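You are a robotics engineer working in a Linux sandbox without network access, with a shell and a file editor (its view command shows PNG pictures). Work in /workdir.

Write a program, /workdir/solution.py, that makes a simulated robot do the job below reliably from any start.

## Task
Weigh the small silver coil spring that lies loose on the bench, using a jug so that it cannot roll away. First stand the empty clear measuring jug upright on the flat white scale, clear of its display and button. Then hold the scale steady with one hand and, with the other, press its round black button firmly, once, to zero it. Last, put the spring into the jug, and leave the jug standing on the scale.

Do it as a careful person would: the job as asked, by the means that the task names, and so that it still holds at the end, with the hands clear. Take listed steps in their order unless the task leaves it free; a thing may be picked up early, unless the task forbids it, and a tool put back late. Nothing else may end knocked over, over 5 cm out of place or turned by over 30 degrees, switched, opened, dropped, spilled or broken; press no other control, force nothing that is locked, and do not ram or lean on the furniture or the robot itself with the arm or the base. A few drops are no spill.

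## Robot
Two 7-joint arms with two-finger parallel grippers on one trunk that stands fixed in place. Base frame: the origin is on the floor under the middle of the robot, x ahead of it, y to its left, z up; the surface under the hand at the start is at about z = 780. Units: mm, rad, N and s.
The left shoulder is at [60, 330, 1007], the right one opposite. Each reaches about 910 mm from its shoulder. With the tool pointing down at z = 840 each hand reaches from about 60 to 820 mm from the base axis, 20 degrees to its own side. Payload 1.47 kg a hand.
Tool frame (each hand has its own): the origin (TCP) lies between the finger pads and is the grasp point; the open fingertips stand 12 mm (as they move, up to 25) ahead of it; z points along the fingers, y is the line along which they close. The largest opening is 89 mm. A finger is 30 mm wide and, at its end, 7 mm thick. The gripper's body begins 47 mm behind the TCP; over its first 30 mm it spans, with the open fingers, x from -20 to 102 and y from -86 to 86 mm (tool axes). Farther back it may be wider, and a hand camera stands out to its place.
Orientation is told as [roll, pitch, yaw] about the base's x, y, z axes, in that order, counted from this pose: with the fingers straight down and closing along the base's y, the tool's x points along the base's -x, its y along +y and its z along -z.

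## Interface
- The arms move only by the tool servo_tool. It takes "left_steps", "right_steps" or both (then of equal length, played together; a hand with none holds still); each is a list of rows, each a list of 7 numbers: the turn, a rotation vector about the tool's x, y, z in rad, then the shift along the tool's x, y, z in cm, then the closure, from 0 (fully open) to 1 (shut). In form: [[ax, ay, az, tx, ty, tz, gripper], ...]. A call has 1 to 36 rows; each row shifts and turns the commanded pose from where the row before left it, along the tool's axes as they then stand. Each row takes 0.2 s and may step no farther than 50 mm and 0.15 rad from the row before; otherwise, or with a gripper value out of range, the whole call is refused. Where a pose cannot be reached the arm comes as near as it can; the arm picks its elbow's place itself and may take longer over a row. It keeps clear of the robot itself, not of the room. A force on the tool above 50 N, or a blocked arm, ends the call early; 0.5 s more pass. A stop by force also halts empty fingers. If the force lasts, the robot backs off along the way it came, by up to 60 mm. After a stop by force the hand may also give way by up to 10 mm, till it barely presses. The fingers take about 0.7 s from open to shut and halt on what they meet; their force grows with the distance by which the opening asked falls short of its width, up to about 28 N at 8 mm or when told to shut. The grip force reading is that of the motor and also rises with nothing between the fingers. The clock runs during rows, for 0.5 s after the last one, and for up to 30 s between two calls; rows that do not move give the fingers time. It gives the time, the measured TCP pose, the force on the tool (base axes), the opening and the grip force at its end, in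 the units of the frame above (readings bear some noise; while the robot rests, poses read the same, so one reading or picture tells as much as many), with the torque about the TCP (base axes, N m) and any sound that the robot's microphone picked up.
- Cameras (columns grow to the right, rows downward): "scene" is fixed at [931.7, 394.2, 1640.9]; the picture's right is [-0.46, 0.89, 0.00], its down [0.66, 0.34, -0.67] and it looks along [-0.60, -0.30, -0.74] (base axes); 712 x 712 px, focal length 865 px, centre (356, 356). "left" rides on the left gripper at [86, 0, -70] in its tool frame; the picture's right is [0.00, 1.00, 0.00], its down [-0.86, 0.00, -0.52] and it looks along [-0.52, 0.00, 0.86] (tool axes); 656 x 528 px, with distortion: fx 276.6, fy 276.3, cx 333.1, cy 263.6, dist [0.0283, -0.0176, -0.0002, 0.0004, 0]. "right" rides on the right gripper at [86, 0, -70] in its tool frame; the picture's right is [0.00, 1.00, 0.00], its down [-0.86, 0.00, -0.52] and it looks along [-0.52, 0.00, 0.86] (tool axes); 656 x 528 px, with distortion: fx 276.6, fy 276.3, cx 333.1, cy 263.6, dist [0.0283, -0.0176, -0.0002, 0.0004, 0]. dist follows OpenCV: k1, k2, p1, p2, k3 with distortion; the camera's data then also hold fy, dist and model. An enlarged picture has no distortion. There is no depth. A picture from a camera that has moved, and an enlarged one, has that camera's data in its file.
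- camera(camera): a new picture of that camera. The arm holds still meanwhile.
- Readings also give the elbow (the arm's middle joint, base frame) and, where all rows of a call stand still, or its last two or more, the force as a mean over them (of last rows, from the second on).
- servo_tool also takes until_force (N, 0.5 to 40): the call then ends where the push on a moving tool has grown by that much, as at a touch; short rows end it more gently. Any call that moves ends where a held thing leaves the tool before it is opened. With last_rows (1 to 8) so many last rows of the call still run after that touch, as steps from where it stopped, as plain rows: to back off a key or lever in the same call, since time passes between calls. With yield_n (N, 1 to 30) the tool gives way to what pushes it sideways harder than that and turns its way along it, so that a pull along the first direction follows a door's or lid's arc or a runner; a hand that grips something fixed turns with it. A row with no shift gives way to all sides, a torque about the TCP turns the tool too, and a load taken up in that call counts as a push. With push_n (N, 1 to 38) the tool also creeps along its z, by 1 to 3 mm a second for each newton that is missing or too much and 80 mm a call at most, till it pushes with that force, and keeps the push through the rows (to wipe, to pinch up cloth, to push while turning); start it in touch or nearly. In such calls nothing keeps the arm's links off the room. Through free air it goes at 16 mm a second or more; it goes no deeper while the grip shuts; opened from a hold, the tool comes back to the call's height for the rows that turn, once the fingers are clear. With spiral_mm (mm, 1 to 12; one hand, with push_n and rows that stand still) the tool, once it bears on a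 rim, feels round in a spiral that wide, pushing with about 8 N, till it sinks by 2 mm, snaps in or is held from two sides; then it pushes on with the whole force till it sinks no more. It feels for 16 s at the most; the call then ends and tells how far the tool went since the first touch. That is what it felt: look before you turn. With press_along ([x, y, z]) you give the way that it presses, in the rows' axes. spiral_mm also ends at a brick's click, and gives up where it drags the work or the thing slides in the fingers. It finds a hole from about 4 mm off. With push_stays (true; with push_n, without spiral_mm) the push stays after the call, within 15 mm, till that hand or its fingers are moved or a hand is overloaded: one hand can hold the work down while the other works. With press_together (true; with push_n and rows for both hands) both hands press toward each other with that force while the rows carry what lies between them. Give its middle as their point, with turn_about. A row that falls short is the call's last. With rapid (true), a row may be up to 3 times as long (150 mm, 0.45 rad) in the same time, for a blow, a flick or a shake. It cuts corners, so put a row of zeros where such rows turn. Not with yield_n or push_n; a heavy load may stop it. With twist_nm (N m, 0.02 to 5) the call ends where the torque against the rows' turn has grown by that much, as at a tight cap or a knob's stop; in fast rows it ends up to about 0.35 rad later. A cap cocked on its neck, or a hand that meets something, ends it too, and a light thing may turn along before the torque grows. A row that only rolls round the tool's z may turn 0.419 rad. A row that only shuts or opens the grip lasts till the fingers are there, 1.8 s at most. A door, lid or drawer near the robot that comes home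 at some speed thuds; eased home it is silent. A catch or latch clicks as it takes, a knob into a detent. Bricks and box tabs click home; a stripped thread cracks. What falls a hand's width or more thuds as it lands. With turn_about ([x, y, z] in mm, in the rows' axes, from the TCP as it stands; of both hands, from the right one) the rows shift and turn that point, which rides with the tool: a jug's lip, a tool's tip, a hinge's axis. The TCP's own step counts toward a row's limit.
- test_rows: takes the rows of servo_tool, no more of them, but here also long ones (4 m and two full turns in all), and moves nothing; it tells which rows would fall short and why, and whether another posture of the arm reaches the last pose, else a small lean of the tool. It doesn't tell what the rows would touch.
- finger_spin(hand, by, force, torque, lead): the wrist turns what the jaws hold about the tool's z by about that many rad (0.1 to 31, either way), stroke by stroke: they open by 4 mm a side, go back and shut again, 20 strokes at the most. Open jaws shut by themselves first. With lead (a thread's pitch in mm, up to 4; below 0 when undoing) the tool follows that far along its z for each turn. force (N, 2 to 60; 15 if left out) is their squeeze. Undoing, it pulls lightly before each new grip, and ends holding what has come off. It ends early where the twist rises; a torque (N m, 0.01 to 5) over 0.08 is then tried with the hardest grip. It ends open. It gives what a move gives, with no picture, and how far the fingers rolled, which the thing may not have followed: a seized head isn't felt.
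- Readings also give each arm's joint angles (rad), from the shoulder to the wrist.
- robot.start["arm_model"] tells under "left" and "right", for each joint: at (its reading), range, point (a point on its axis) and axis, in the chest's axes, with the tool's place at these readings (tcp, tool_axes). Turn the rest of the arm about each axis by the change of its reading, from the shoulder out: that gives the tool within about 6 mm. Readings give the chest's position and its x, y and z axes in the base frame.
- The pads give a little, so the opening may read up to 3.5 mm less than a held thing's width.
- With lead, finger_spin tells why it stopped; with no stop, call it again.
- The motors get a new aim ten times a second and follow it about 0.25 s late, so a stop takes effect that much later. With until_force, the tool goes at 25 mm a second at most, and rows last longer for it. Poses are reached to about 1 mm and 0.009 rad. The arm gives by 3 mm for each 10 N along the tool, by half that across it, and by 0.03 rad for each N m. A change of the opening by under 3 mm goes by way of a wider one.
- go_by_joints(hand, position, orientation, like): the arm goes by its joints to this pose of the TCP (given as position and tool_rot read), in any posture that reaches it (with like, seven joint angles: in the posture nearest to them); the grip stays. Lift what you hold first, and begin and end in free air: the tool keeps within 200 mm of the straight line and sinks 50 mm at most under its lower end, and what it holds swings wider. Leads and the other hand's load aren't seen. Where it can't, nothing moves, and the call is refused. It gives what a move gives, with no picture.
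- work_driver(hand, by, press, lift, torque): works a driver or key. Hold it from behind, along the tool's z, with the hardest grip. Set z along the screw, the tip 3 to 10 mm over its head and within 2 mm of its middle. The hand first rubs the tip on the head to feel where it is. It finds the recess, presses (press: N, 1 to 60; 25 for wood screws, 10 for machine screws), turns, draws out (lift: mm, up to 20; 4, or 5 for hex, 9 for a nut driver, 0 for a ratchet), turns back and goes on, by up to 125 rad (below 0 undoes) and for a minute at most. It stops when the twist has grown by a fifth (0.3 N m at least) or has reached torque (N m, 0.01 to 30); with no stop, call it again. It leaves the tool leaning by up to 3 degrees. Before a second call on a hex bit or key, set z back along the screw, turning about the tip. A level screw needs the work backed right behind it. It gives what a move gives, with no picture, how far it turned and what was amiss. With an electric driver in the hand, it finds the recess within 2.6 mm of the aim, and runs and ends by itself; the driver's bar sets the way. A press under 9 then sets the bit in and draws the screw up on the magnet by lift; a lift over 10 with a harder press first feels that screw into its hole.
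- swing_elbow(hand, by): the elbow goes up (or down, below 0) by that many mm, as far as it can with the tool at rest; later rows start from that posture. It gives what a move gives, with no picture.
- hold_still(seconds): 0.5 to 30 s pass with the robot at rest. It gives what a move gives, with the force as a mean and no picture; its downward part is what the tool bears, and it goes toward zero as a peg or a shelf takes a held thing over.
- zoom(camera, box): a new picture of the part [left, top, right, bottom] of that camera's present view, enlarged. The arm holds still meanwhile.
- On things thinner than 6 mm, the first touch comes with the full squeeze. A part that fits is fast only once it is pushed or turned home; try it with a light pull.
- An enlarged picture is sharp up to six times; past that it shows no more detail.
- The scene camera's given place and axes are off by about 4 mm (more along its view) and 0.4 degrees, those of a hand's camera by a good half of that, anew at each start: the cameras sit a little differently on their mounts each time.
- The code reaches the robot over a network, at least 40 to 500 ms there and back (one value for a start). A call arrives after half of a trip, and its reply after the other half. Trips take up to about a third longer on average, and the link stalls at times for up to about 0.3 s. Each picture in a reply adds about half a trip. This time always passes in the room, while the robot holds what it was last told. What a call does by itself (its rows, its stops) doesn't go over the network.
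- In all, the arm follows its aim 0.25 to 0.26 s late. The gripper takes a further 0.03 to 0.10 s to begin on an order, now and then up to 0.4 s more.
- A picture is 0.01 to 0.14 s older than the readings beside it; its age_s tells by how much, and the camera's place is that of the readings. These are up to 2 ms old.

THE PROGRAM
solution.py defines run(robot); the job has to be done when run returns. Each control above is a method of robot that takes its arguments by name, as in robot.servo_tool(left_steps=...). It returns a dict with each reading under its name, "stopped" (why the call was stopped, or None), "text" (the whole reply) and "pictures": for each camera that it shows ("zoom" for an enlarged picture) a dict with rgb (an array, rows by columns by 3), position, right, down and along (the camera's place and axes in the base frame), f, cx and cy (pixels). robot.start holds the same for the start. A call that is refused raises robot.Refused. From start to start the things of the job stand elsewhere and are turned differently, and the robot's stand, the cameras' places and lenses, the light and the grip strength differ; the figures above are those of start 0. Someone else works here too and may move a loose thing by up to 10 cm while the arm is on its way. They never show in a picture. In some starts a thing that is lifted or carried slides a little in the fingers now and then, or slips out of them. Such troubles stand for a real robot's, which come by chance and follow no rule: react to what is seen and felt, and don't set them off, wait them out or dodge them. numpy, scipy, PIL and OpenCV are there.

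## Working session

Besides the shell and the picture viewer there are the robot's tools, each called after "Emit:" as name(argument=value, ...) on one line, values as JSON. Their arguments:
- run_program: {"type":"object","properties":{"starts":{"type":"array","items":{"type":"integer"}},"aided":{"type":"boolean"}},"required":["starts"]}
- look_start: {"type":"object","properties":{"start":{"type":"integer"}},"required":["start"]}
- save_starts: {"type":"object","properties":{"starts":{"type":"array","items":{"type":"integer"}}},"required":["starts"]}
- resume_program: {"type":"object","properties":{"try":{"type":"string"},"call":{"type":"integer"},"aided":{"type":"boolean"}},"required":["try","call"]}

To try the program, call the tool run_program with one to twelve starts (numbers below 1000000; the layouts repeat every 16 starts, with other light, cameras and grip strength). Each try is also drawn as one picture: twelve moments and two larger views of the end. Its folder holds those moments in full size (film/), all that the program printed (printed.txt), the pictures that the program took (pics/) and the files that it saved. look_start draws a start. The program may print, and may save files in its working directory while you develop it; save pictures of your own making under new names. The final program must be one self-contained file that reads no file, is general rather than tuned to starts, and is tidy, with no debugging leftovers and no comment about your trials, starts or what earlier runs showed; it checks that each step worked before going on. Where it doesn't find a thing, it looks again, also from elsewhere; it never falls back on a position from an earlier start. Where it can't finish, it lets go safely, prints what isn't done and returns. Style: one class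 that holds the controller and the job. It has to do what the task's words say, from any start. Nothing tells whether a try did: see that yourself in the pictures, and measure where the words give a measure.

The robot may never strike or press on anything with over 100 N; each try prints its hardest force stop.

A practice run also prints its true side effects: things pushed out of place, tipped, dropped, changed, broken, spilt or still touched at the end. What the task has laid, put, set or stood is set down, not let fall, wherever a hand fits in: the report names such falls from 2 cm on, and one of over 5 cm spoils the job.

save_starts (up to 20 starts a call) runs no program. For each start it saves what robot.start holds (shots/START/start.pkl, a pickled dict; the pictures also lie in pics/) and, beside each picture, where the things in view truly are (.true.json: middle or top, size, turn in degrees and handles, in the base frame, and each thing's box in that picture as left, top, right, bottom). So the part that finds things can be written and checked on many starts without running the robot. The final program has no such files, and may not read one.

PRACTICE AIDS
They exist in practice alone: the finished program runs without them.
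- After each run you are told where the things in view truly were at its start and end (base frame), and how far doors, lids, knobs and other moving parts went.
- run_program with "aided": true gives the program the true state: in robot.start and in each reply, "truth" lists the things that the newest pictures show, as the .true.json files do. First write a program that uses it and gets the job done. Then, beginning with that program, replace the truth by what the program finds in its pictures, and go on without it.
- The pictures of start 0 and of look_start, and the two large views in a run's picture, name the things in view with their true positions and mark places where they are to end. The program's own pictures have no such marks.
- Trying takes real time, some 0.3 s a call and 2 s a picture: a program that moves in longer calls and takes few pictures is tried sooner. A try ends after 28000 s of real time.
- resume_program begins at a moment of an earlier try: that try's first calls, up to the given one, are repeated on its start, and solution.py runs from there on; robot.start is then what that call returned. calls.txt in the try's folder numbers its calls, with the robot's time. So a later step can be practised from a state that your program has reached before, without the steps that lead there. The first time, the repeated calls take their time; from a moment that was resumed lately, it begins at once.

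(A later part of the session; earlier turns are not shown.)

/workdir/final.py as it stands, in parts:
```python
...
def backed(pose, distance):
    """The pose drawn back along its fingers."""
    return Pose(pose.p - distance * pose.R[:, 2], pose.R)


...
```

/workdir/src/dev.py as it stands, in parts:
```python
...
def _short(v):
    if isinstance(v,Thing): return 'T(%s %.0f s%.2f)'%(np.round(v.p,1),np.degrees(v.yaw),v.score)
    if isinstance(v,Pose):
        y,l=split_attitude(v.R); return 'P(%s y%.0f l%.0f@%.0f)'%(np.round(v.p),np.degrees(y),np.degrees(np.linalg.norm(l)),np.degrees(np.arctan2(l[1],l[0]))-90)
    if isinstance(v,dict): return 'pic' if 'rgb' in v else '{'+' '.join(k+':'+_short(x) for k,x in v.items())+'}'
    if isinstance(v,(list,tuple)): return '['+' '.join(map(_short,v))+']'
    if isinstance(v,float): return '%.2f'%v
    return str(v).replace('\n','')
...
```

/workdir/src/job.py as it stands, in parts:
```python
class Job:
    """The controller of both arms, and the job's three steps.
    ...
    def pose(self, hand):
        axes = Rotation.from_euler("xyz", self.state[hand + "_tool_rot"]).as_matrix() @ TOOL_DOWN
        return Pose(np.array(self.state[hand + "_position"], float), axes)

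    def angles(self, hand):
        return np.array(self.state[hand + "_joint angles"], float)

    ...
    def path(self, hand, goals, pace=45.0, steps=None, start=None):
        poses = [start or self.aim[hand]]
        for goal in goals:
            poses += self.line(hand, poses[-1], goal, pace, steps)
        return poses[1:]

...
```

```bash
cd /workdir && cat src/job.py
```

```text
class Job:
    """The controller of both arms, and the job's three steps.

    A step that meets something unforeseen raises RuntimeError; the hands then put back what
    they hold and withdraw, and the step starts again from a new look.
    """

    def __init__(self, robot):
        self.robot = robot
        self.state = robot.start
        self.models = {hand: {key: np.array(value, float) for key, value in model.items()}
                       for hand, model in robot.start["arm_model"].items()}
        for model in self.models.values():
            model["chest"] = np.array(robot.start["chest position"], float)
        self.aim = {hand: self.pose(hand) for hand in HANDS}
        self.closure = dict.fromkeys(HANDS, 0.0)
        self.mounts = {hand: camera_axes(robot.start["pictures"][hand]) @ self.aim[hand].R
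                       for hand in HANDS}
        self.offsets = dict.fromkeys(HANDS, np.zeros(3))
        self.resting = {hand: arm_balls(self.models[hand],
                                        self.postures(hand, [[lookout(hand, REST)]])[0][0])
                        for hand in HANDS}
        self.missed = {hand: [] for hand in HANDS}
        self.load = None
        self.clutter = None
        self.scale = None
        self.jug = None
        self.clicks = 0
        self.pressed = False

    # Readings

    def call(self, control, **arguments):
        reply = getattr(self.robot, control)(**arguments)
        self.clicks += "click" in reply["text"]
        if "left_position" in reply:
            self.state = reply
        return reply

    def pose(self, hand):
        axes = Rotation.from_euler("xyz", self.state[hand + "_tool_rot"]).as_matrix() @ TOOL_DOWN
        return Pose(np.array(self.state[hand + "_position"], float), axes)

    def angles(self, hand):
        return np.array(self.state[hand + "_joint angles"], float)

    def force(self, hand):
        return np.array(self.state[hand + "_contact_force"], float)

    def opening(self, hand):
        return float(self.state[hand + "_opening"])

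    def look(self, hand, middle=None, half=None):
        """A picture from a hand's camera: the whole view, or enlarged round a point."""
        pose = self.pose(hand)
        if middle is None:
            picture = self.call("camera", camera=hand)["pictures"][hand]
        else:
            right, down, along = self.mounts[hand] @ pose.R.T
            view = dict(self.robot.start["pictures"][hand], position=pose.p + pose.R @ CAMERA_AT,
                        right=right, down=down, along=along)
            box = zoom_box(view, middle, half)
            picture = self.call("zoom", camera=hand, box=box)["pictures"]["zoom"]
        picture = dict(picture)
        picture["position"] = picture["position"] + self.offsets[hand] @ camera_axes(picture)
        picture["clear"] = clear_view(picture, pose, self.opening(hand))
        return picture

    # Motion

    def twist(self, hand, pose):
        """The wrist's turn from the middle of its range in this pose, and the arm's heading."""
        reach = pose.p - WRIST * pose.R[:, 2] - self.models[hand]["point"][0]
        bearing = np.arctan2(reach[1], reach[0])
        return wrap(split_attitude(pose.R)[0] - bearing - np.pi), bearing

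    def line(self, hand, start, goal, pace=45.0, steps=None):
        """Poses on the straight way to goal; a large turn goes the way that the wrist allows."""
        (yaw, lean), (last_yaw, last_lean) = split_attitude(start.R), split_attitude(goal.R)
        swing = wrap(last_yaw - yaw)
        if abs(swing) > 0.25:
            wanted = sum(self.twist(hand, goal)) - sum(self.twist(hand, start))
            swing = wanted + wrap(swing - wanted)
        if steps is None:
            angle = np.hypot(swing, np.linalg.norm(last_lean - lean))
            steps = int(max(np.linalg.norm(goal.p - start.p) / pace,
                            angle / min(0.135, pace / 200))) + 1
        share = np.arange(1, steps + 1)[:, None] / steps
        attitudes = turn(lean + share * (last_lean - lean)) @ turn((yaw + share * swing) * UP)
        return list(map(Pose, start.p + share * (goal.p - start.p), attitudes @ TOOL_DOWN))

    def path(self, hand, goals, pace=45.0, steps=None, start=None):
        poses = [start or self.aim[hand]]
        for goal in goals:
            poses += self.line(hand, poses[-1], goal, pace, steps)
        return poses[1:]

    def rows(self, hand, path):
        return [[*map(float, Rotation.from_matrix(a.R.T @ b.R).as_rotvec()),
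                 *map(float, a.R.T @ (b.p - a.p) / 10), self.closure[hand]]
                for a, b in zip([self.aim[hand]] + path, path)]

    def play(self, hand, path, **options):
        """Play a path, keeping track of the commanded pose. Gives why it stopped, if it did."""
        for first in range(0, len(path), MOST_ROWS):
            part = path[first:first + MOST_ROWS]
            reply = self.call("servo_tool", **{hand + "_steps": self.rows(hand, part)}, **options)
            self.aim[hand] = self.commanded(hand, part, reply["stopped"])
            if reply["stopped"]:
                return reply["stopped"]
        return None

    def commanded(self, hand, path, stopped):
        """The pose from which the next rows will start."""
        now, axes = self.pose(hand), path[-1].R
        if stopped:
            axes = min((pose.R for pose in [self.aim[hand]] + path),
                       key=lambda passed: abs(passed - now.R).max())
        elif np.linalg.norm(self.force(hand)) > 4:
            return path[-1]
        if abs(axes - now.R).max() > 0.025 or "now the measured" in (stopped or ""):
            return now
        settled = not stopped and np.linalg.norm(now.p - path[-1].p) < 2.5
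        return Pose(path[-1].p if settled else now.p, axes)

    def check_load(self):
        if self.load and self.opening(self.load.hand) < EMPTY:
            raise RuntimeError(f"the {self.load.name} slipped out of the fingers")

    def move(self, hand, *goals, pace=45.0):
        """Take a hand through these goals, in free air. Later plans avoid goals that it missed."""
        stopped = self.play(hand, self.path(hand, goals, pace) + [goals[-1]])
        self.check_load()
        if stopped or not alike(self.pose(hand), goals[-1], 15, 0.1):
            self.missed[hand] += goals
            raise RuntimeError(stopped or f"the {hand} hand did not get where it was sent")

    def feel(self, hand, goal, force, pace=4.0):
        """Go slowly toward goal. Tells whether the hand met something on the way."""
        stopped = self.play(hand, self.path(hand, [goal], pace), until_force=force)
        self.check_load()
        if stopped and "as much as was asked" not in stopped:
            raise RuntimeError(stopped)
        return bool(stopped)

    def set_opening(self, hand, opening):
        """Set the opening with which the hand's next move goes."""
        self.closure[hand] = float(np.clip(1 - opening / FULL_OPENING, 0, 1))

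    def grip(self, hand, opening):
        self.set_opening(hand, opening)
        self.call("servo_tool", **{hand + "_steps": [[0.0] * 6 + [self.closure[hand]]]})

    def let_go(self, hand, opening):
        self.grip(hand, opening)
        self.load = None

    def swing(self, hand, goal):
        """Rise to the travel height and go to a pose up there, ending with the elbow up."""
        if self.aim[hand].p[2] < TRAVEL_HEIGHT - 5:
            self.move(hand, aloft(self.aim[hand]))
        angles = self.postures(hand, [[goal]])[0][0, -1]
        if abs(angles - self.angles(hand)).max() > 0.3:
            turns = Rotation.from_matrix(goal.R @ TOOL_DOWN).as_euler("xyz")
            try:
                stopped = self.call("go_by_joints", hand=hand, position=goal.p.tolist(),
                                    orientation=turns.tolist(), like=angles.tolist())["stopped"]
            except self.robot.Refused:
                stopped = None
            self.aim[hand] = self.commanded(hand, [goal], stopped)
            if stopped:
                raise RuntimeError(stopped)
        self.move(hand, goal)

    def rest(self, hand):
        """Take a hand out of the other one's way."""
        if np.linalg.norm(self.aim[hand].p - lookout(hand, REST).p) > 10:
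            self.swing(hand, lookout(hand, REST))

    def travel(self, hand, goal):
        """Bring a hand to a pose from above, with the other one out of its way."""
        self.rest(other(hand))
        self.swing(hand, aloft(goal))
        if goal.p[2] < TRAVEL_HEIGHT:
            self.move(hand, goal)

    def spread(self, side, x=420.0):
        """Bring both hands to their lookouts, first the one that is farther across."""
        across = self.aim["left"].p[1] + self.aim["right"].p[1]
        for hand in HANDS if across < 0 else HANDS[::-1]:
            self.set_opening(hand, FULL_OPENING)
            self.swing(hand, lookout(hand, side, x))

    def set_down(self, hand, level):
        """Lower what the hand holds until it is borne, at about this level; let go, and rise."""
        self.feel(hand, raised(self.aim[hand], level - 8 - self.aim[hand].p[2]), 2.5)
        self.let_go(hand, max(JUG_OPENING, self.opening(hand) + 16))
        self.move(hand, backed(self.aim[hand], 60), pace=15)

    def lay(self, pose):
        """Bring what is held to the place for which this pose is the grasp, and set it down."""
        hand = self.load.hand
        if self.load.name == "spring":
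            self.travel(hand, backed(pose, 90))
        height = min(self.aim[hand].p[2] - pose.p[2], CARRY_HEIGHT)
        self.move(hand, raised(pose, height), pace=20)
        self.set_down(hand, pose.p[2])

    def withdraw(self):
        """Put back what is held, and take both hands up."""
        if self.load and self.opening(self.load.hand) > EMPTY:
            self.lay(self.load.grasp)
        self.load = None
        for hand in HANDS:
            if self.aim[hand].p[2] < TRAVEL_HEIGHT - 5:
                if self.closure[hand] > 0.9 and self.opening(hand) > EMPTY:
                    self.grip(hand, self.opening(hand) + 20)
                clear = backed(self.aim[hand], min(140, TRAVEL_HEIGHT - self.aim[hand].p[2]))
                self.move(hand, clear, aloft(clear), pace=20)

    # Planning

    def postures(self, hand, routes):
        """Joint angles along routes of equally many goals, each begun with the elbow up.

        Also gives how far the tool would stay off each route.
        """
        model, seeds = self.models[hand], []
        for route in routes:
            twist, bearing = self.twist(hand, route[0])
            seeds.append([bearing * np.sign(model["axis"][0][2]), 0.3, 0.0, 1.4, 0.0, 1.44,
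                          np.clip(twist, -3, 3) * np.sign(model["axis"][6][2])])
        starts = map(Pose, *arm_frames(model, np.array(seeds))[:2])
        paths = [self.path(hand, route, steps=LEG_STEPS, start=start)
                 for route, start in zip(routes, starts)]
        trace, miss = follow(model, seeds, np.array([[pose.p for pose in path] for path in paths]),
                             np.array([[pose.R for pose in path] for path in paths]))
        return trace[:, LEG_STEPS - 1:], miss[:, LEG_STEPS - 1:].max(1)

    def strain(self, hand, routes):
        """How hard each route is on the arm while the other rests, and the angles at its goals."""
        trace, miss = self.postures(hand, routes)
        goals = trace[:, ::LEG_STEPS]
        low, high = self.models[hand]["range"].T
        gap = arm_gap(arm_balls(self.models[hand], goals.reshape(-1, 7)), self.resting[other(hand)])
        missed = [sum(alike(goal, pose, 50, 0.3) for goal in route for pose in self.missed[hand])
                  for route in routes]
        cost = (shortfall(np.minimum(trace - low, high - trace).min((1, 2)), 0.06, 0.4)
                + shortfall(-miss, -6, -1) + np.maximum(1 - trace[..., 5].min(1) / 0.3, 0)
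                + shortfall(gap.reshape(len(routes), -1).min(1), 15, 70) + 3.0 * np.array(missed)
                + 0.02 * abs(np.diff(trace, axis=1)).sum((1, 2))
                + 0.02 * abs(trace[:, 0] - self.angles(hand)).sum(1))
        return cost, goals

    def clutter_cost(self, points):
        """The cost of bringing these points (routes by points by 3) near the clutter."""
        cells = np.rint((points[..., :2] - MAP_MIDDLE[:2] + MAP_HALF) / MAP_GRAIN).astype(int)
        cells = np.clip(cells, 0, np.array(self.clutter[0].shape) - 1)
        large, small = (distance[cells[..., 0], cells[..., 1]] for distance in self.clutter)
        height = points[..., 2] - BENCH
        near_large = np.maximum(70 - large, 0) / 35 * np.interp(height, (80, 180), (1.0, 0.6))
        near_small = np.maximum(12 - np.hypot(small, np.maximum(height - 18, 0)), 0) / 6
        return near_large.max(1) ** 2 + near_small.max(1) ** 2

    def plan_touches(self, hand, ways, jug, handle):
        """The better of these (pose, cost) ways to set the shut fingertips down beside the jug.

        Gives their costs, their routes, and the arm's balls at each of the routes' three goals.
        """
        routes = [approach(pose, 150) for pose, _ in ways]
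        points = swept([[route[0], *(backed(route[2], way) for way in (0, 50, 100, 150))]
                        for route in routes], 0.0)
        costs = (np.array([cost for _, cost in ways]) + self.clutter_cost(points)
                 + shortfall(jug_gap(jug, points, handle).min(1), 7, 28))
        free = [k for k in np.argsort(costs)[:120] if np.isfinite(costs[k])]
        if not free:
            raise RuntimeError("the jug leaves no room for the hands")
        strain, angles = self.strain(hand, [routes[k] for k in free])
        best = np.argsort(costs[free] + strain)[:60]
        return ((costs[free] + strain)[best], [routes[free[k]] for k in best],
                [arm_balls(self.models[hand], angles[best, k]) for k in range(3)])

    def plan_zeroing(self, jug, handle=True):
        """Which hand holds the scale, and the routes of the holding and of the pressing hand."""
        holds, presses, options = scale_holds(self.scale), button_presses(self.scale, jug), []
        for hand in HANDS:
            hold_cost, hold, hold_arm = self.plan_touches(hand, holds, jug, handle)
            press_cost, press, press_arm = self.plan_touches(other(hand), presses, jug, handle)
            gap = np.min([arm_gap(hold_arm[2], balls) for balls in press_arm], axis=0)
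            total = hold_cost[:, None] + press_cost + 2 * shortfall(gap, 10, 70)
            i, j = np.unravel_index(total.argmin(), total.shape)
            options.append((total[i, j], hand, hold[i], press[j]))
        return choose(options, "hold the scale and press its button")

    def plan_carry(self):
        """The hand, the jug's place, and the grasp that leave most room for the zeroing."""
        pan = Thing(on(self.scale, *PAN), 0.0, 0.0)
        hands = swept([[backed(route[2], way) for route in self.plan_zeroing(pan, False)[1:]
< truncated lines 301-411 >
... jug

    def see_spring(self, hand, near, half, least=COIL_TRACE):
        """The spring near this point, from an enlarged picture, or None."""
        spring = find_spring(self.look(hand, near, half + 30), near, half, self.scale)
        return spring if spring and spring.score > least else None

    def inspect_jug(self, near):
        """Measure a jug that stands near this point, and its handle, from above."""
        hand, seen = None, []
        for height, shift in ((400, 0), (440, 0), (360, 25), (400, -25)):
            hand = self.look_down(near + (shift, shift, 0), height, hand)
            picture = self.look(hand, near, 190)
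            ring = self.see_ring(picture, near, 110)
            if ring is None:
                return None
            if apart(ring.p, near) < 35:
                seen.append(self.see_handle(picture, ring))
                if seen[-1].score > HANDLE_LEAD:
                    break
            near = ring.p
        return max(seen, key=score_of, default=None)

    def inspect_scale(self, hand=None):
        """Measure the scale and the jug on it from above; gives the hand that looked."""
        hand = self.look_down(on(self.scale, *PAN), 400, hand)
        picture = self.look(hand, self.scale.p, 230)
        ring = self.see_scale(picture) and self.see_ring(picture, on(self.scale, *PAN), 110)
        if not ring:
            raise RuntimeError("the scale with the jug on it is not where it was")
        jug = self.see_handle(picture, ring)
        self.jug = jug if jug.score > HANDLE_LEAD else ring._replace(yaw=self.jug.yaw)
        return hand

    def locate(self):
        """Find the scale and the jug anew."""
        for pictures in self.surveys():
            scales = [(apart(scale.p, picture["position"]), scale) for picture in pictures
                      if (scale := find_scale(picture, WORK_MIDDLE, WORK_HALF))]
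            rings = [ring for picture, level in product(pictures, (BENCH, SCALE_TOP))
                     for ring in find_rings(picture, at_level(WORK_MIDDLE, level), WORK_HALF)
                     if ring.score > RING_TRACE]
            if scales and rings:
                self.scale = min(scales, key=lambda pair: pair[0])[1]
                jug = self.inspect_jug(max(rings, key=score_of).p)
                if jug:
                    self.jug = jug
                    return
        raise RuntimeError("the scale and a standing jug were not both found")

    def locate_spring(self):
        """Find the spring: on the bench, or else on the scale or in the jug."""
        middle = WORK_MIDDLE + SPRING_WIDTH / 2 * UP
        for pictures in self.surveys():
            spots = [(apart(spot.p, picture["position"]) / 3e4 - spot.score, hand, spot.p)
                     for hand, picture in zip(HANDS, pictures)
                     for spot in spring_spots(picture, middle, WORK_HALF, 25)
                     if scale_gap(self.scale, spot.p) > 12
                     and self.clutter_cost(spot.p[None, None])[0] < 2]
            tried = []
            for _, hand, near in sorted(spots, key=lambda spot: spot[0]):
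                if len(tried) < 6 and all(apart(near, place) > 25 for place in tried):
                    tried.append(near)
                    if spring := self.see_spring(hand, near, 30, COIL_MATCH):
                        return spring
            hand = self.inspect_scale()
            if spring := self.see_spring(hand, on(self.scale, 0, 0, SPRING_WIDTH / 2), 125):
                level = ground(self.scale, spring.p) + SPRING_WIDTH / 2
                return spring._replace(p=at_level(spring.p, level))
        raise RuntimeError("the spring was not found")

    def read_display(self, wished):
        """The signs on the display, or None. Any but the wished ones are read again."""
        readings = []
        for x, y in ((0, -110), (70, -150), (-70, -150)):
            hand = self.look_down(on(self.scale, x, y), 380)
            if self.see_scale(self.look(hand, self.scale.p, 170)):
                signs = read_signs(self.look(hand, on(self.scale, *DISPLAY), 50), self.scale)
                if signs == wished:
                    return signs
                readings += [signs] if signs else []
        return readings[0] if len(readings) > 1 else None

    def check_jug(self, hand, tolerance):
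        """Make sure that the jug still stands where it did, and refine its place."""
        rings = find_rings(self.look(hand, self.jug.p, 85), self.jug.p, 30)
        if not rings or rings[0].score < RING_TRACE or apart(rings[0].p, self.jug.p) > tolerance:
            raise RuntimeError("the jug is no longer where it was")
        self.jug = self.jug._replace(p=rings[0].p)

    def check_scale(self, hand, tolerance):
        """Make sure that the scale still stands where it did, and refine its place."""
        old = self.scale
        if not self.see_scale(self.look(hand)):
            self.check_jug(hand, tolerance + 4)
        elif apart(old.p, self.scale.p) > tolerance or abs(wrap(old.yaw - self.scale.yaw)) > 0.08:
            raise RuntimeError("the scale is no longer where it was")

    def jug_stands_right(self):
        """Whether the jug's foot is on the pan, with its handle clear of display and button."""
        foot = within(self.scale, self.jug.p)
        handle = within(self.scale, on(self.jug, 100, 0))
        return abs(foot[2]) < 1 and apart(foot, PAN) < 16 and handle[1] > -45

    def in_jug(self, spring):
        return apart(spring.p, self.jug.p) < JUG_FOOT - 5

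    # Step one: the jug

    def place_jug(self):
        """Stand the jug on the scale's pan, unless it stands there."""
        self.locate()
        if self.jug_stands_right():
            return
        hand, target, angle, flip = self.plan_carry()
        turned = target.yaw - self.scale.yaw
        over = self.take_jug(hand, target, angle, flip)
        for _ in range(4):
            self.move(hand, over, pace=22)
            if not self.see_scale(self.look(hand)):
                self.see_scale(self.look(other(hand)))
            target = Thing(on(self.scale, *PAN), self.scale.yaw + turned, 0.0)
            last, over = over, carry_route(self.jug, target, angle, flip)[3]
            if apart(last.p, over.p) < 10:
                break
        self.move(hand, over, pace=10)
        self.set_down(hand, BENCH + WALL_HEIGHT)
        self.jug = target
        self.inspect_scale(hand)
        if not self.jug_stands_right():
            raise RuntimeError("the jug does not stand right on the pan")

    def take_jug(self, hand, target, angle, flip):
        """Grasp the jug's wall, lift it, and feel that it hangs no lower than it should.

        Gives the pose that holds it over its new place.
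        """
        self.set_opening(hand, JUG_OPENING)
        self.travel(hand, carry_route(self.jug, target, angle, flip)[0])
        self.check_jug(hand, 18)
        _, take, lifted, over = carry_route(self.jug, target, angle, flip)
        self.move(hand, raised(take, 52), pace=15)
        if self.feel(hand, take, 3.0, pace=5):
            raise RuntimeError("a finger met the jug's rim")
        self.check_jug(hand, 8)
        self.grip(hand, 0)
        if not EMPTY < self.opening(hand) < 14:
            raise RuntimeError("the fingers did not take the jug's wall")
        self.load = Load("jug", hand, take)
        self.move(hand, lifted, pace=10)
        if self.feel(hand, raised(take, MOST_SAG), 2.5, pace=5):
            raise RuntimeError("the jug has slid down in the fingers")
        self.move(hand, lifted, pace=10)
        return over

    # Step two: the button

    def zero_scale(self):
        """Hold the scale with one hand and press its button with the other, never twice."""
        if not self.pressed:
            holder, hold, press = self.plan_zeroing(self.jug)
            presser = other(holder)
            for hand in HANDS:
                self.set_opening(hand, 0)
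            self.hold_scale(holder, hold)
            self.press_button(presser, press)
            self.move(presser, backed(self.aim[presser], 140), press[0], pace=25)
            self.rest(presser)
            self.move(holder, backed(self.aim[holder], 140), hold[0], pace=25)
        signs = self.read_display(ZERO_SIGNS)
        if signs != ZERO_SIGNS and (signs or not self.pressed):
            raise RuntimeError("the display does not show zero")

    def hold_scale(self, hand, route):
        """Set the fingertips on the scale's edge and bear down on it."""
        planned = self.scale
        self.travel(hand, route[0])
        self.check_scale(hand, 18)
        for goal in (route[1], backed(route[2], 90)):
            self.move(hand, goal, pace=20)
            self.check_scale(hand, 14)
        touch = Pose(on(self.scale, *within(planned, route[2].p)), route[2].R)
        self.move(hand, raised(touch, 17), pace=12)
        if not self.feel(hand, raised(touch, -8), 3.0) or self.pose(hand).p[2] > touch.p[2] + 11:
            raise RuntimeError("the holding hand did not meet the scale's edge")
        self.bear_down(hand)

    def bear_down(self, hand):
        """Push straight down until the hand bears firmly on the scale."""
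        for _ in range(9):
            missing = FIRM_PUSH - self.force(hand)[2]
            if missing < 2.5:
                return
            goal = raised(self.aim[hand], -min(missing / 3, 2.5))
            self.play(hand, [goal] * 3)
            self.aim[hand] = goal
        raise RuntimeError(f"the {hand} hand finds no firm support")

    def press_button(self, hand, route):
        """Press firmly and let go; then keep still, for the scale takes its zero a moment later."""
        self.swing(hand, route[0])
        self.move(hand, route[1], backed(route[2], 70), pace=20)
        expected = at_level(on(self.scale, *BUTTON), BUTTON_TOP)
        button = find_button(self.look(hand, expected, 45), expected, 18)
        if button.score < BUTTON_MATCH:
            raise RuntimeError("the button is not where it was")
        touch = touching(button.p, route[2].R)
        self.move(hand, backed(raised(touch, 9), 25), raised(touch, 9), pace=10)
        self.bear_down(other(hand))
        clicks = self.clicks
        try:
            self.feel(hand, raised(touch, -5), 2 * FIRM_PUSH, pace=2)
            self.bear_down(hand)
        finally:
            self.pressed = self.clicks > clicks
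        self.move(hand, raised(touch, 12), pace=5)
        self.call("hold_still", seconds=2.5)

    # Step three: the spring

    def put_spring(self):
        """Put the spring into the jug, and see it there by its coil or else by its weight."""
        spring = self.locate_spring()
        if self.in_jug(spring):
            return
        hand = self.take_spring(spring)
        if not np.isfinite(self.rate_drops(hand)[0]):
            self.move(hand, backed(self.load.grasp, 90), pace=20)
            self.lay(self.plan_relay(hand))
            hand = self.take_spring(self.locate_spring())
        self.lower_into_jug(hand)
        self.inspect_scale(hand)
        spring = self.see_spring(hand, self.jug.p + (SPRING_WIDTH / 2 + 4) * UP, 36)
        if not (self.in_jug(spring) if spring else self.read_display(LOAD_SIGNS) == LOAD_SIGNS):
            raise RuntimeError("the spring is not in the jug")

    def take_spring(self, spring):
        """Grasp the spring where it lies; gives the hand that holds it."""
        hand, grip = self.plan_pick(spring)
        self.set_opening(hand, spring_opening(grip))
        self.travel(hand, approach(spring_grasp(spring, grip), 90)[0])
        confirmed = False
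        for distance in (90, 35):
            seen = self.see_spring(hand, spring.p, 25)
            if seen and apart(seen.p, spring.p) < 16 and abs(np.sin(seen.yaw - spring.yaw)) < 0.5:
                spring = seen._replace(yaw=spring.yaw + wrap(2 * (seen.yaw - spring.yaw)) / 2)
                confirmed = True
            elif seen or (distance == 35 and not confirmed):
                raise RuntimeError("the spring is no longer where it was")
            grasp = spring_grasp(spring, grip)
            self.move(hand, backed(grasp, distance), pace=25)
        if self.feel(hand, grasp, 3.0):
            if self.pose(hand).p[2] > grasp.p[2] + 5:
                raise RuntimeError("a finger met something beside the spring")
            self.move(hand, raised(self.aim[hand], 1.5))
        self.grip(hand, 0)
        if not SPRING_WIDTH - 8 < self.opening(hand) < SPRING_LENGTH + 4:
            raise RuntimeError("the fingers did not take the spring")
        self.load = Load("spring", hand, grasp)
        return hand

    def lower_into_jug(self, hand):
        """Carry the spring over the jug, and let go as deep in it as the hand reaches."""
        way = approach(self.load.grasp, 90)[1::-1]
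        for _ in range(3):
            axes = choose([self.rate_drops(hand)], "reach into the jug")[0]
            self.move(hand, *way, drop_route(self.jug, axes)[0], pace=32)
            ring = self.see_ring(self.look(hand), self.jug.p, 110)
            if ring is None or ring.p[2] < SCALE_TOP:
                raise RuntimeError("the jug is no longer where it was")
            moved, self.jug, way = apart(ring.p, self.jug.p), self.jug._replace(p=ring.p), []
            if moved < 8:
                break
        above, before, inside = drop_route(self.jug, axes)
        self.move(hand, before, backed(inside, 25), pace=20)
        if self.feel(hand, inside, 2.0):
            self.move(hand, backed(self.aim[hand], 4))
        self.let_go(hand, self.opening(hand) + 10)
        self.move(hand, before, above, pace=20)

    # The whole job

    def leave(self):
        """Take both hands clear of the bench."""
        self.withdraw()
        self.spread(330)

    def attempt(self, step, tries, *first):
        """Do a step; after a setback, do these things first and try again. Tells if it is done."""
        for count in range(tries):
            try:
                for action in (*first, step) if count else (step,):
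                    action()
                return True
            except (RuntimeError, ValueError, self.robot.Refused) as setback:
                print(f"{step.__name__}: {setback}")
        return False

    def run(self):
        undone = ["the jug is not on the scale", "the scale is not zeroed",
                  "the spring is not in the jug"]
        self.attempt(self.calibrate, 2)
        for step in ((self.place_jug, 8, self.withdraw),
                     (self.zero_scale, 4, self.withdraw, self.place_jug),
                     (self.put_spring, 6, self.withdraw, self.place_jug)):
            if not self.attempt(*step):
                break
            undone.pop(0)
        if not self.attempt(self.leave, 3):
            undone.append("the hands are not clear")
        print("Not done: " + "; ".join(undone) if undone else "Done.")


def run(robot):
    Job(robot).run()
```

```bash
cd /workdir && sed -n 296,415p src/job.py
```

```text
    def plan_carry(self):
        """The hand, the jug's place, and the grasp that leave most room for the zeroing."""
        pan = Thing(on(self.scale, *PAN), 0.0, 0.0)
        hands = swept([[backed(route[2], way) for route in self.plan_zeroing(pan, False)[1:]
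                        for way in (0, 50, 100, 150)]], 0.0)
        choices, costs = [], []
        for turned in np.radians(np.arange(0, 181, 15)):
            target = pan._replace(yaw=self.scale.yaw + turned)
            room = 12 * shortfall(jug_gap(target, hands).min(), -60, 40)
            for angle, flip in product(np.radians((-115, -90, -65, 65, 90, 115)), (-1, 1)):
                choices.append((target, angle, flip))
                costs.append(room + 0.1 * abs(abs(angle) - np.pi / 2))
        routes = [carry_route(self.jug, *choice) for choice in choices]
        costs += self.clutter_cost(swept([route[1:2] for route in routes], JUG_OPENING))
        outline = on(self.jug, [100, -73, 0, 0], [0, 0, 60, -60], 80)
        options = []
        for hand in HANDS:
            points, swings = [], []
            for _, take, lifted, over in routes:
                points.append(np.concatenate([pose.p + (outline - take.p) @ take.R @ pose.R.T
                                              for pose in self.line(hand, lifted, over, steps=6)]))
                swings.append(self.twist(hand, over)[0] - self.twist(hand, lifted)[0])
            total = (costs + self.strain(hand, routes)[0] + 0.15 * np.abs(swings)
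                     + self.clutter_cost(np.array(points)))
            options.append((total.min(), hand, *choices[total.argmin()]))
        return choose(options, "carry the jug to the scale")

    def plan_pick(self, spring):
        """The hand and the grip for the spring; rather a hand that also reaches the jug."""
        leans = np.radians((0, -12, 12, -25, 25, -35, 35))
        grips = [Grip(*grip) for grip in product(range(4), leans, (0, -7, 7))]
        routes = [approach(spring_grasp(spring, grip), 90) for grip in grips]
        costs = []
        for grip, route in zip(grips, routes):
            points = swept([[*route, backed(route[2], 45), raised(route[1], 60)]],
                           spring_opening(grip))
            cost = 2 * abs(grip.lean) + 0.7 * (grip.quarter % 2) + 0.06 * abs(grip.aside)
            cost += self.clutter_cost(points)[0] + shortfall(jug_gap(self.jug, points).min(), 4, 25)
            if spring.p[2] < SCALE_TOP:
                cost += 3 * shortfall(scale_gap(self.scale, points).min(), -4, 10)
            costs.append(cost)
        options = []
        for hand in HANDS:
            total = costs + self.strain(hand, routes)[0] + min(self.rate_drops(hand)[0], 6.0)
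            options.append((total.min(), hand, grips[total.argmin()]))
        return choose(options, "grasp the spring")

    def rate_drops(self, hand):
        """The cost and the tool's axes of this hand's best way into the jug."""
        ways = list(product(np.arange(12) * np.pi / 6, np.radians((0, 8, 16))))
        routes = [drop_route(self.jug, attitude(yaw, lean, yaw)) for yaw, lean in ways]
        costs = (self.strain(hand, routes)[0] + [2 * lean for _, lean in ways]
                 + self.clutter_cost(swept(routes, SPRING_WIDTH)))
        return costs.min(), routes[costs.argmin()][0].R

    def plan_relay(self, hand):
        """The pose in which to lay the held spring on free bench that both hands reach."""
        poses = [Pose(np.array([x, y, BENCH + TIP]), turn(angle * UP) @ self.load.grasp.R)
                 for x, y, angle in product((450, 500, 550), range(-200, 201, 50), (-1, 0, 1))]
        routes = [approach(pose, 90) for pose in poses]
        points = swept(routes, FULL_OPENING)
        costs = (sum(self.strain(arm, routes)[0] for arm in (hand, other(hand)))
                 + shortfall(scale_gap(self.scale, points).min(1), 30, 90)
                 + self.clutter_cost(points))
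        return choose(zip(costs, poses), "pass the spring to the other hand")[0]

    # Finding things

    def calibrate(self):
        """Correct the hand cameras' places by where they show the open fingertips."""
        fits = [[camera_offset(self.robot.start["pictures"][hand])] for hand in HANDS]
        if min(found[0].score for found in fits) < FINGER_MATCH:
            self.spread(330, 620)
            for hand, found in zip(HANDS, fits):
                found.append(camera_offset(self.look(hand)))
        for hand, found in zip(HANDS, fits):
            best = max(found, key=score_of)
            if best.score > FINGER_TRACE:
                self.offsets[hand] = best.p

    def surveys(self):
        """Pairs of pictures of the bench, from ever new places."""
        for count, (side, x) in enumerate(((260, 420), (500, 420), (160, 540), (380, 560))):
            self.spread(side, x)
            pictures = [self.look(hand) for hand in HANDS]
            if count == 0:
                self.clutter = map_clutter(pictures)
            yield pictures

    def look_down(self, point, height, hand=None):
        """Bring a camera, by default the nearer one, over a point; gives its hand."""
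        hand = hand or ("left" if point[1] > 0 else "right")
        self.set_opening(hand, FULL_OPENING)
        self.travel(hand, overhead((point[0] - 20, point[1]), height))
        return hand

    def see_scale(self, picture):
        """Update the scale's place from a picture; tells whether it showed the scale."""
        scale = find_scale(picture, self.scale.p, 150) or track_scale(picture, self.scale)
        self.scale = scale or self.scale
        return scale is not None

    def see_ring(self, picture, near, half):
        """The foot of a jug that stands near this point, on the scale or on the bench, or None."""
        rings = [ring for level in (SCALE_TOP, BENCH)
                 for ring in find_rings(picture, at_level(near, level), half)
                 if ring.score > RING_MATCH and ground(self.scale, ring.p) == level]
        return max(rings, key=score_of, default=None)

    def see_handle(self, picture, ring):
        """The jug on this ring with its handle's heading; one that was known counts for more."""
        jug = find_handle(picture, ring, self.scale)
        if self.jug and apart(self.jug.p, ring.p) < 20 and abs(wrap(self.jug.yaw - jug.yaw)) < 0.3:
            return jug._replace(score=jug.score + HANDLE_LEAD)
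        return jug

    def see_spring(self, hand, near, half, least=COIL_TRACE):
        """The spring near this point, from an enlarged picture, or None."""
        spring = find_spring(self.look(hand, near, half + 30), near, half, self.scale)
```

```bash
cd /workdir && ls runs/033_start31099 && cat runs/033_start31099/printed.txt && sed -n 1,80p runs/033_start31099/calls.txt | cut -c1-220; cat src/dev.py; cat build.sh
```

```text
calls.txt
film
film.png
pics
printed.txt
solution.py
place_jug: a finger met the jug's rim
place_jug: the left hand did not get where it was sent
place_jug: the left hand did not get where it was sent
place_jug: the left hand did not get where it was sent
place_jug: the left hand did not get where it was sent
place_jug: the left hand did not get where it was sent
Done.
1 4.3 s go_by_joints
2 5.4 s servo_tool
3 9.4 s go_by_joints
4 10.5 s servo_tool
5 10.7 s camera
6 10.9 s camera
7 17.2 s go_by_joints
8 18.2 s servo_tool
9 19.7 s go_by_joints
10 20.8 s servo_tool
11 20.9 s zoom
12 24.6 s go_by_joints
13 26.0 s servo_tool
14 27.1 s servo_tool
15 27.3 s zoom
16 28.7 s servo_tool
17 30.1 s servo_tool
18 32.0 s servo_tool
19 33.6 s go_by_joints
20 35.1 s servo_tool
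21 37.0 s go_by_joints
22 38.1 s servo_tool
23 38.2 s camera
24 38.5 s camera
25 44.0 s go_by_joints
26 45.0 s servo_tool
27 46.5 s go_by_joints
28 47.5 s servo_tool
29 47.7 s zoom
30 51.7 s go_by_joints
31 53.1 s servo_tool
32 54.2 s servo_tool
33 54.4 s zoom
34 55.8 s servo_tool
35 58.6 s servo_tool
36 58.8 s zoom
37 60.2 s servo_tool
38 62.1 s servo_tool
39 64.2 s servo_tool
40 66.0 s servo_tool
41 70.2 s servo_tool
42 70.4 s camera
43 71.6 s servo_tool
44 74.2 s servo_tool
45 75.7 s servo_tool
46 77.4 s servo_tool
47 78.8 s servo_tool
48 79.7 s servo_tool
49 80.6 s servo_tool
50 81.4 s servo_tool
51 82.3 s servo_tool
52 83.2 s servo_tool
53 84.1 s servo_tool
54 87.2 s go_by_joints
55 88.3 s servo_tool
56 90.2 s go_by_joints
57 91.2 s servo_tool
58 91.4 s camera
59 91.7 s camera
60 97.1 s go_by_joints
61 98.2 s servo_tool
62 100.1 s go_by_joints
63 101.2 s servo_tool
64 101.4 s zoom
65 104.9 s go_by_joints
66 106.5 s servo_tool
67 106.7 s camera
68 108.3 s servo_tool
69 108.5 s camera
70 110.2 s servo_tool
71 110.4 s camera
72 112.9 s servo_tool
73 114.8 s servo_tool
74 116.1 s servo_tool
75 117.3 s servo_tool
76 118.7 s servo_tool
77 123.0 s go_by_joints
78 124.9 s servo_tool
79 127.2 s servo_tool
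80 127.4 s zoom


import time as _t, pickle as _pk, traceback as _tb, inspect as _in
np.set_printoptions(suppress=True, precision=2, linewidth=200)
_LOG=open('log.txt','w',buffering=1); _PICS=[]
def _log(*a): print(*a,file=_LOG)
def _short(v):
    if isinstance(v,Thing): return 'T(%s %.0f s%.2f)'%(np.round(v.p,1),np.degrees(v.yaw),v.score)
    if isinstance(v,Pose):
        y,l=split_attitude(v.R); return 'P(%s y%.0f l%.0f@%.0f)'%(np.round(v.p),np.degrees(y),np.degrees(np.linalg.norm(l)),np.degrees(np.arctan2(l[1],l[0]))-90)
    if isinstance(v,dict): return 'pic' if 'rgb' in v else '{'+' '.join(k+':'+_short(x) for k,x in v.items())+'}'
    if isinstance(v,(list,tuple)): return '['+' '.join(map(_short,v))+']'
    if isinstance(v,float): return '%.2f'%v
    return str(v).replace('\n','')
def _wrapf(name):
    f=globals()[name]
    def g(*a,**k):
        r=f(*a,**k); _log('     ',name,_short(r)); return r
    globals()[name]=g
for _n in ['find_scale','track_scale','find_rings','find_handle','find_spring','read_signs','camera_offset']: _wrapf(_n)
def _wrapm(name):
    f=getattr(Job,name)
    def g(self,*a,**k):
        t=_t.process_time()
        try: r=f(self,*a,**k)
        except Exception as e:
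            _log('!!',name,repr(e)[:200]); raise
        _log('  ',name,_short(a)[:330],'->',_short(r),'%.1fs'%(_t.process_time()-t)); return r
    g.__name__=name; setattr(Job,name,g)
for _n in ['plan_zeroing','plan_carry','plan_pick','rate_drops','plan_relay','move','feel','hold_scale','place_jug','zero_scale','put_spring','read_display']: _wrapm(_n)
_call=Job.call
def _c(self,control,**k):
    try: r=_call(self,control,**k)
    except Exception as e:
        self.n=getattr(self,'n',0)+1; _log('#%d t- REFUSED'%self.n,control,str(e)[:300]); raise
    self.n=getattr(self,'n',0)+1
    hs=[h for h in HANDS if h+'_steps' in k or k.get('hand')==h]
    extra=[l for l in r['text'].split('\n') if not l.startswith(('left_','right_','chest','time')) and 'joints allow' not in l]
    _log('#%d t%s %s'%(self.n,r.get('time'),control),k.get('camera',''),*['%s %s F%s o%s'%(h,r.get(h+'_position'),r.get(h+'_contact_force'),r.get(h+'_opening')) for h in hs],*([] if not hs else extra),*([np.array(r[hs[0]+'_joint angles']),np.array(k['like'])] if 'like' in k else []))
    if r.get('truth') and control in('camera','zoom'):
        _log('      truth',*['%s %s y%s t%s;'%(t['name'][-7:],t['centre'],t.get('yaw'),t.get('tilt')) for t in r['truth'] if t['name'] in('measuring jug','parts scale','coil spring')])
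    return r
Job.call=_c
_fb=find_button
def find_button(p,n,r):
    t=_fb(p,n,r)
    if r>5: _log('      find_button',_short(t))
    return t
_choose=choose
def choose(options,what):
    options=list(options);_log('   costs',what,np.round(sorted(o[0] for o in options)[:3],2)); return _choose(options,what)
_init=Job.__init__
def _i(self,robot):
    if 'left' not in robot.start.get('pictures',{}) or 'right' not in robot.start['pictures'] or robot.start.get('time'):
        class W:
            def __getattr__(s,k): return getattr(robot,k)
        w=W(); st=dict(robot.start)
        if 'left_position' not in st: st.update(robot.hold_still(seconds=0.5))
        st['pictures']={h:robot.camera(camera=h)['pictures'][h] for h in HANDS}
        w.start=st; _init(self,w)
        for h in HANDS:
            o=self.opening(h); self.closure[h]=1.0 if st[h+'_grip_force']>8 else 1-o/89
        return
    _init(self,robot)
Job.__init__=_i
#!/bin/bash
cd /workdir; cat src/head.py src/vision.py src/arm.py src/job.py > final.py
if [ "$1" = final ]; then cp final.py solution.py; else cat final.py src/dev.py $1 > solution.py; fi
python3 -c "import ast;ast.parse(open('solution.py').read())"
```

View /workdir/runs/033_start31099/film.png

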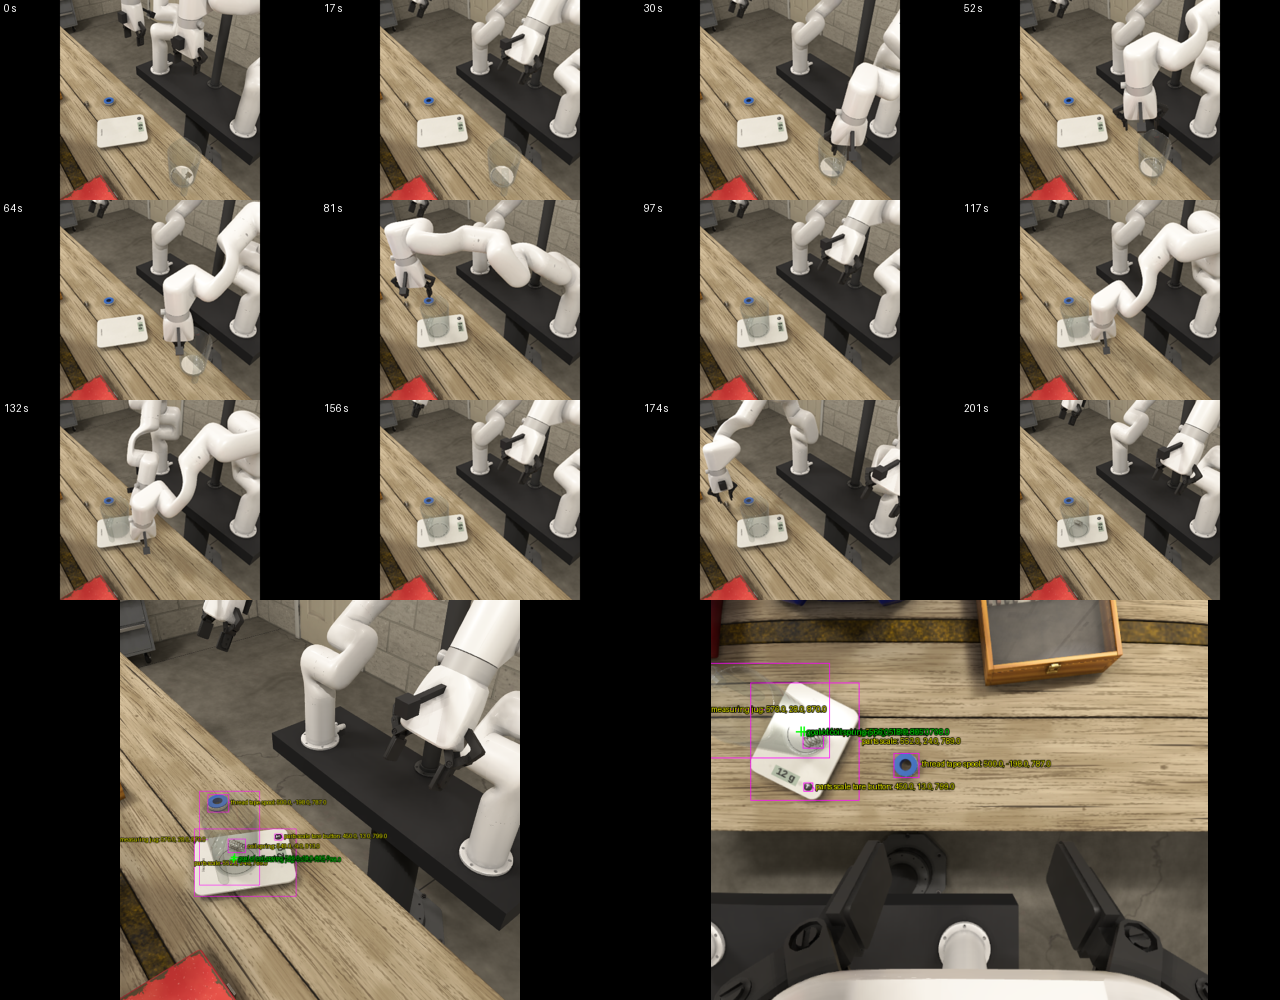

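```bash
cd /workdir && ls runs/033_start31099/pics runs/033_start31099/film | head -100; sed -n 80,200p runs/033_start31099/calls.txt | tr '\n' ';'; cat src/head.py; cat src/probe3.py
```

```text
runs/033_start31099/film:
00_0s.png
01_17s.png
02_30s.png
03_52s.png
04_64s.png
05_81s.png
06_97s.png
07_117s.png
08_132s.png
09_156s.png
10_174s.png
11_201s.png

runs/033_start31099/pics:
000_left.json
000_left.png
000_right.json
000_right.png
000_scene.json
000_scene.png
007_left.json
007_left.png
008_right.json
008_right.png
014_zoom.json
014_zoom.png
019_zoom.json
019_zoom.png
029_left.json
029_left.png
030_right.json
030_right.png
036_zoom.json
036_zoom.png
041_zoom.json
041_zoom.png
045_zoom.json
045_zoom.png
053_left.json
053_left.png
072_left.json
072_left.png
073_right.json
073_right.png
079_zoom.json
079_zoom.png
083_left.json
083_left.png
085_left.json
085_left.png
087_left.json
087_left.png
099_zoom.json
099_zoom.png
115_zoom.json
115_zoom.png
116_zoom.json
116_zoom.png
122_left.json
122_left.png
123_right.json
123_right.png
124_zoom.json
124_zoom.png
130_zoom.json
130_zoom.png
132_zoom.json
132_zoom.png
138_right.json
138_right.png
146_zoom.json
146_zoom.png
147_zoom.json
147_zoom.png
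80 127.4 s zoom;81 129.8 s servo_tool;82 132.0 s servo_tool;83 133.3 s servo_tool;84 134.6 s servo_tool;85 136.7 s servo_tool;86 139.8 s hold_still;87 142.5 s servo_tool;88 146.8 s go_by_joints;89 147.9 s servo_tool;90 150.5 s servo_tool;91 152.3 s go_by_joints;92 153.9 s servo_tool;93 154.1 s zoom;94 154.4 s zoom;95 156.3 s go_by_joints;96 157.4 s servo_tool;97 159.3 s go_by_joints;98 161.0 s servo_tool;99 161.2 s camera;100 161.4 s camera;101 161.9 s zoom;102 164.6 s go_by_joints;103 165.7 s servo_tool;104 168.2 s go_by_joints;105 169.7 s servo_tool;106 169.9 s zoom;107 172.4 s servo_tool;108 172.6 s zoom;109 174.5 s servo_tool;110 177.0 s servo_tool;111 178.2 s servo_tool;112 182.6 s servo_tool;113 182.8 s camera;114 185.2 s servo_tool;115 187.2 s servo_tool;116 188.3 s servo_tool;117 190.6 s servo_tool;118 192.3 s go_by_joints;119 193.8 s servo_tool;120 194.0 s zoom;121 194.5 s zoom;122 196.9 s go_by_joints;123 198.0 s servo_tool;124 199.5 s go_by_joints;125 200.6 s servo_tool;"""Weigh a coil spring in a jug: jug onto the scale, zero the scale, spring into the jug.

Lengths are in mm, angles in rad, forces in N; places are in the robot's base frame.
"""
from collections import namedtuple
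from itertools import product

import cv2
import numpy as np
from scipy import ndimage, optimize
from scipy.spatial.transform import Rotation

HANDS = ("left", "right")
UP = np.array([0.0, 0.0, 1.0])
BENCH = 780.0

# Moving: the height that clears the jug, how far aside an idle hand rests, and steps per call
# and per planned leg.
TRAVEL_HEIGHT = BENCH + 245.0
REST = 450.0
MOST_ROWS = 36
LEG_STEPS = 7

# The part of the bench within the arms' reach, and the map of the clutter round it.
WORK_MIDDLE = np.array([530.0, 0.0, BENCH])
WORK_HALF = (230.0, 800.0)
MAP_MIDDLE = np.array([620.0, 0.0, BENCH])
MAP_HALF = (280.0, 900.0)
MAP_GRAIN = 4.0

# The hand, in its tool frame.
TOOL_DOWN = np.diag([-1.0, 1.0, -1.0])
CAMERA_AT = np.array([86.0, 0.0, -70.0])
CAMERA_PITCH = 0.544
FULL_OPENING = 89.0
EMPTY = 1.5
TIP = 24.0
WRIST = 247.0

# The outline of an open fingertip, in the hand camera's axes (right, down, along).
FINGERTIP = np.array([(44.8, 35.6, 117), (44.7, 27.9, 112), (44.5, 21.0, 107), (46.7, 19.4, 107),
                      (52.8, 19.4, 107), (52.9, 23.6, 100), (53.0, 27.8, 93)])

# The things. The scale's own x runs across it and its y from the display to the far end.
SCALE_HALF = np.array([85.0, 110.0])
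SCALE_TOP = BENCH + 18.0
PAN = (0.0, 18.0)
BUTTON = (55.0, -86.0)
BUTTON_TOP = SCALE_TOP + 3.0
DISPLAY = (0.0, -86.0)
HOLDS = [(x, 110.0, np.pi / 2) for x in (-50.0, -25.0, 0.0, 25.0, 50.0)] + [
    (-85.0, -85.0, np.pi), (-55.0, -110.0, -np.pi / 2)]
JUG_HEIGHT = 145.0
JUG_FOOT = 47.0
JUG_RIM = 60.0
JUG_RING = 40.0
SPRING_LENGTH = 36.0
SPRING_WIDTH = 22.0
SPRING_PITCH = 7.1

# How the jug is taken by its wall and carried, and how hard the scale is held and pressed.
JUG_OPENING = 42.0
WALL_RADIUS = 56.0
WALL_HEIGHT = JUG_HEIGHT - 18.0
WALL_SLOPE = 0.09
CARRY_HEIGHT = 47.0
MOST_SAG = 14.0
FIRM_PUSH = 10.0

# What a find must score to be believed (a match), or to confirm what is expected (a trace).
FINGER_MATCH, FINGER_TRACE = 0.65, 0.45
COIL_MATCH, COIL_TRACE = 0.38, 0.24
RING_MATCH, RING_TRACE = 0.5, 0.35
BUTTON_MATCH = 0.2
HANDLE_LEAD = 0.03

# The display as read_signs gives it: a zero and the unit, or two digits and the unit.
ZERO_SIGNS, LOAD_SIGNS = "0#", "###"

Pose = namedtuple("Pose", "p R")
Thing = namedtuple("Thing", "p yaw score")
Grip = namedtuple("Grip", "quarter lean aside")
Load = namedtuple("Load", "name hand grasp")
Chart = namedtuple("Chart", "rgb seen points grain")


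# Geometry

def other(hand):
    return "right" if hand == "left" else "left"


def heading(angle):
    """The level unit vector at this angle from the base's x."""
    return np.array([np.cos(angle), np.sin(angle), 0.0])


def turn(vector):
    """The matrix of a rotation vector."""
    return Rotation.from_rotvec(vector).as_matrix()


def wrap(angle):
    return (angle + np.pi) % (2 * np.pi) - np.pi


def attitude(yaw, lean=0.0, toward=0.0):
    """Tool axes: fingers down, turned by yaw, then the wrist leant over toward a heading."""
    return turn(lean * heading(toward + np.pi / 2)) @ turn(yaw * UP) @ TOOL_DOWN


def split_attitude(axes):
    """The yaw and the lean (a level rotation vector) that make up these tool axes."""
    swing = np.cross(UP, -axes[:, 2])
    size = np.linalg.norm(swing)
    lean = swing * (np.arctan2(size, -axes[2, 2]) / max(size, 1e-9))
    upright = turn(-lean) @ axes @ TOOL_DOWN
    return np.arctan2(upright[1, 0], upright[0, 0]), lean


def camera_axes(picture):
    return np.array([picture[key] for key in ("right", "down", "along")])


def project(picture, points):
    """The pixels at which a picture shows these points."""
    rays = np.asarray(points, float) - picture["position"]
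    depth = np.maximum(rays @ picture["along"], 1e-3)
    x, y = rays @ picture["right"] / depth, rays @ picture["down"] / depth
    if picture.get("dist") is not None:
        k1, k2, p1, p2, k3 = picture["dist"]
        r2 = np.minimum(x * x + y * y, 2.5)
        gain = 1 + r2 * (k1 + r2 * (k2 + r2 * k3))
        x, y = (x * gain + 2 * p1 * x * y + p2 * (r2 + 2 * x * x),
                y * gain + 2 * p2 * x * y + p1 * (r2 + 2 * y * y))
    return np.stack([picture["cx"] + picture["f"] * x,
                     picture["cy"] + picture.get("fy", picture["f"]) * y], -1)


_S={'bad':None}
_rd=Job.rate_drops
def _r(self,hand):
    c,ax=_rd(self,hand)
    if self.load and _S['bad'] is None: _S['bad']=hand
    return (np.inf if hand==_S['bad'] else c),ax
Job.rate_drops=_r
_pp=Job.plan_pick
def _p(self,spring):
    global product
    old=product
    if _S['bad'] is None:
        def product(*a):
            return old(*[((1,3) if isinstance(x,range) and x==range(4) else x) for x in a])
    try: r=_pp(self,spring)
    finally: product=old
    print('PROBE pick',r[0],tuple(np.round(r[1],2)),np.round(spring.p))
    return r
Job.plan_pick=_p
```

```bash
cd /workdir && cat > src/probe4.py <<'EOF'

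def run(robot):
    print('START', robot.start['text'])
    j=Job(robot)
    m=j.models['left']
    print(np.round(m['range'],2))
    print('angles',j.angles('left'),'pose',_short(j.pose('left')))
    clear = backed(j.aim['left'], 60)
    rows=j.rows('left', j.path('left',[clear],15))
    print(robot.test_rows(left_steps=rows)['text'])
    r=robot.servo_tool(left_steps=rows)
    print(r['text'])
EOF
./build.sh src/probe4.py
```

```text
(no output)
```

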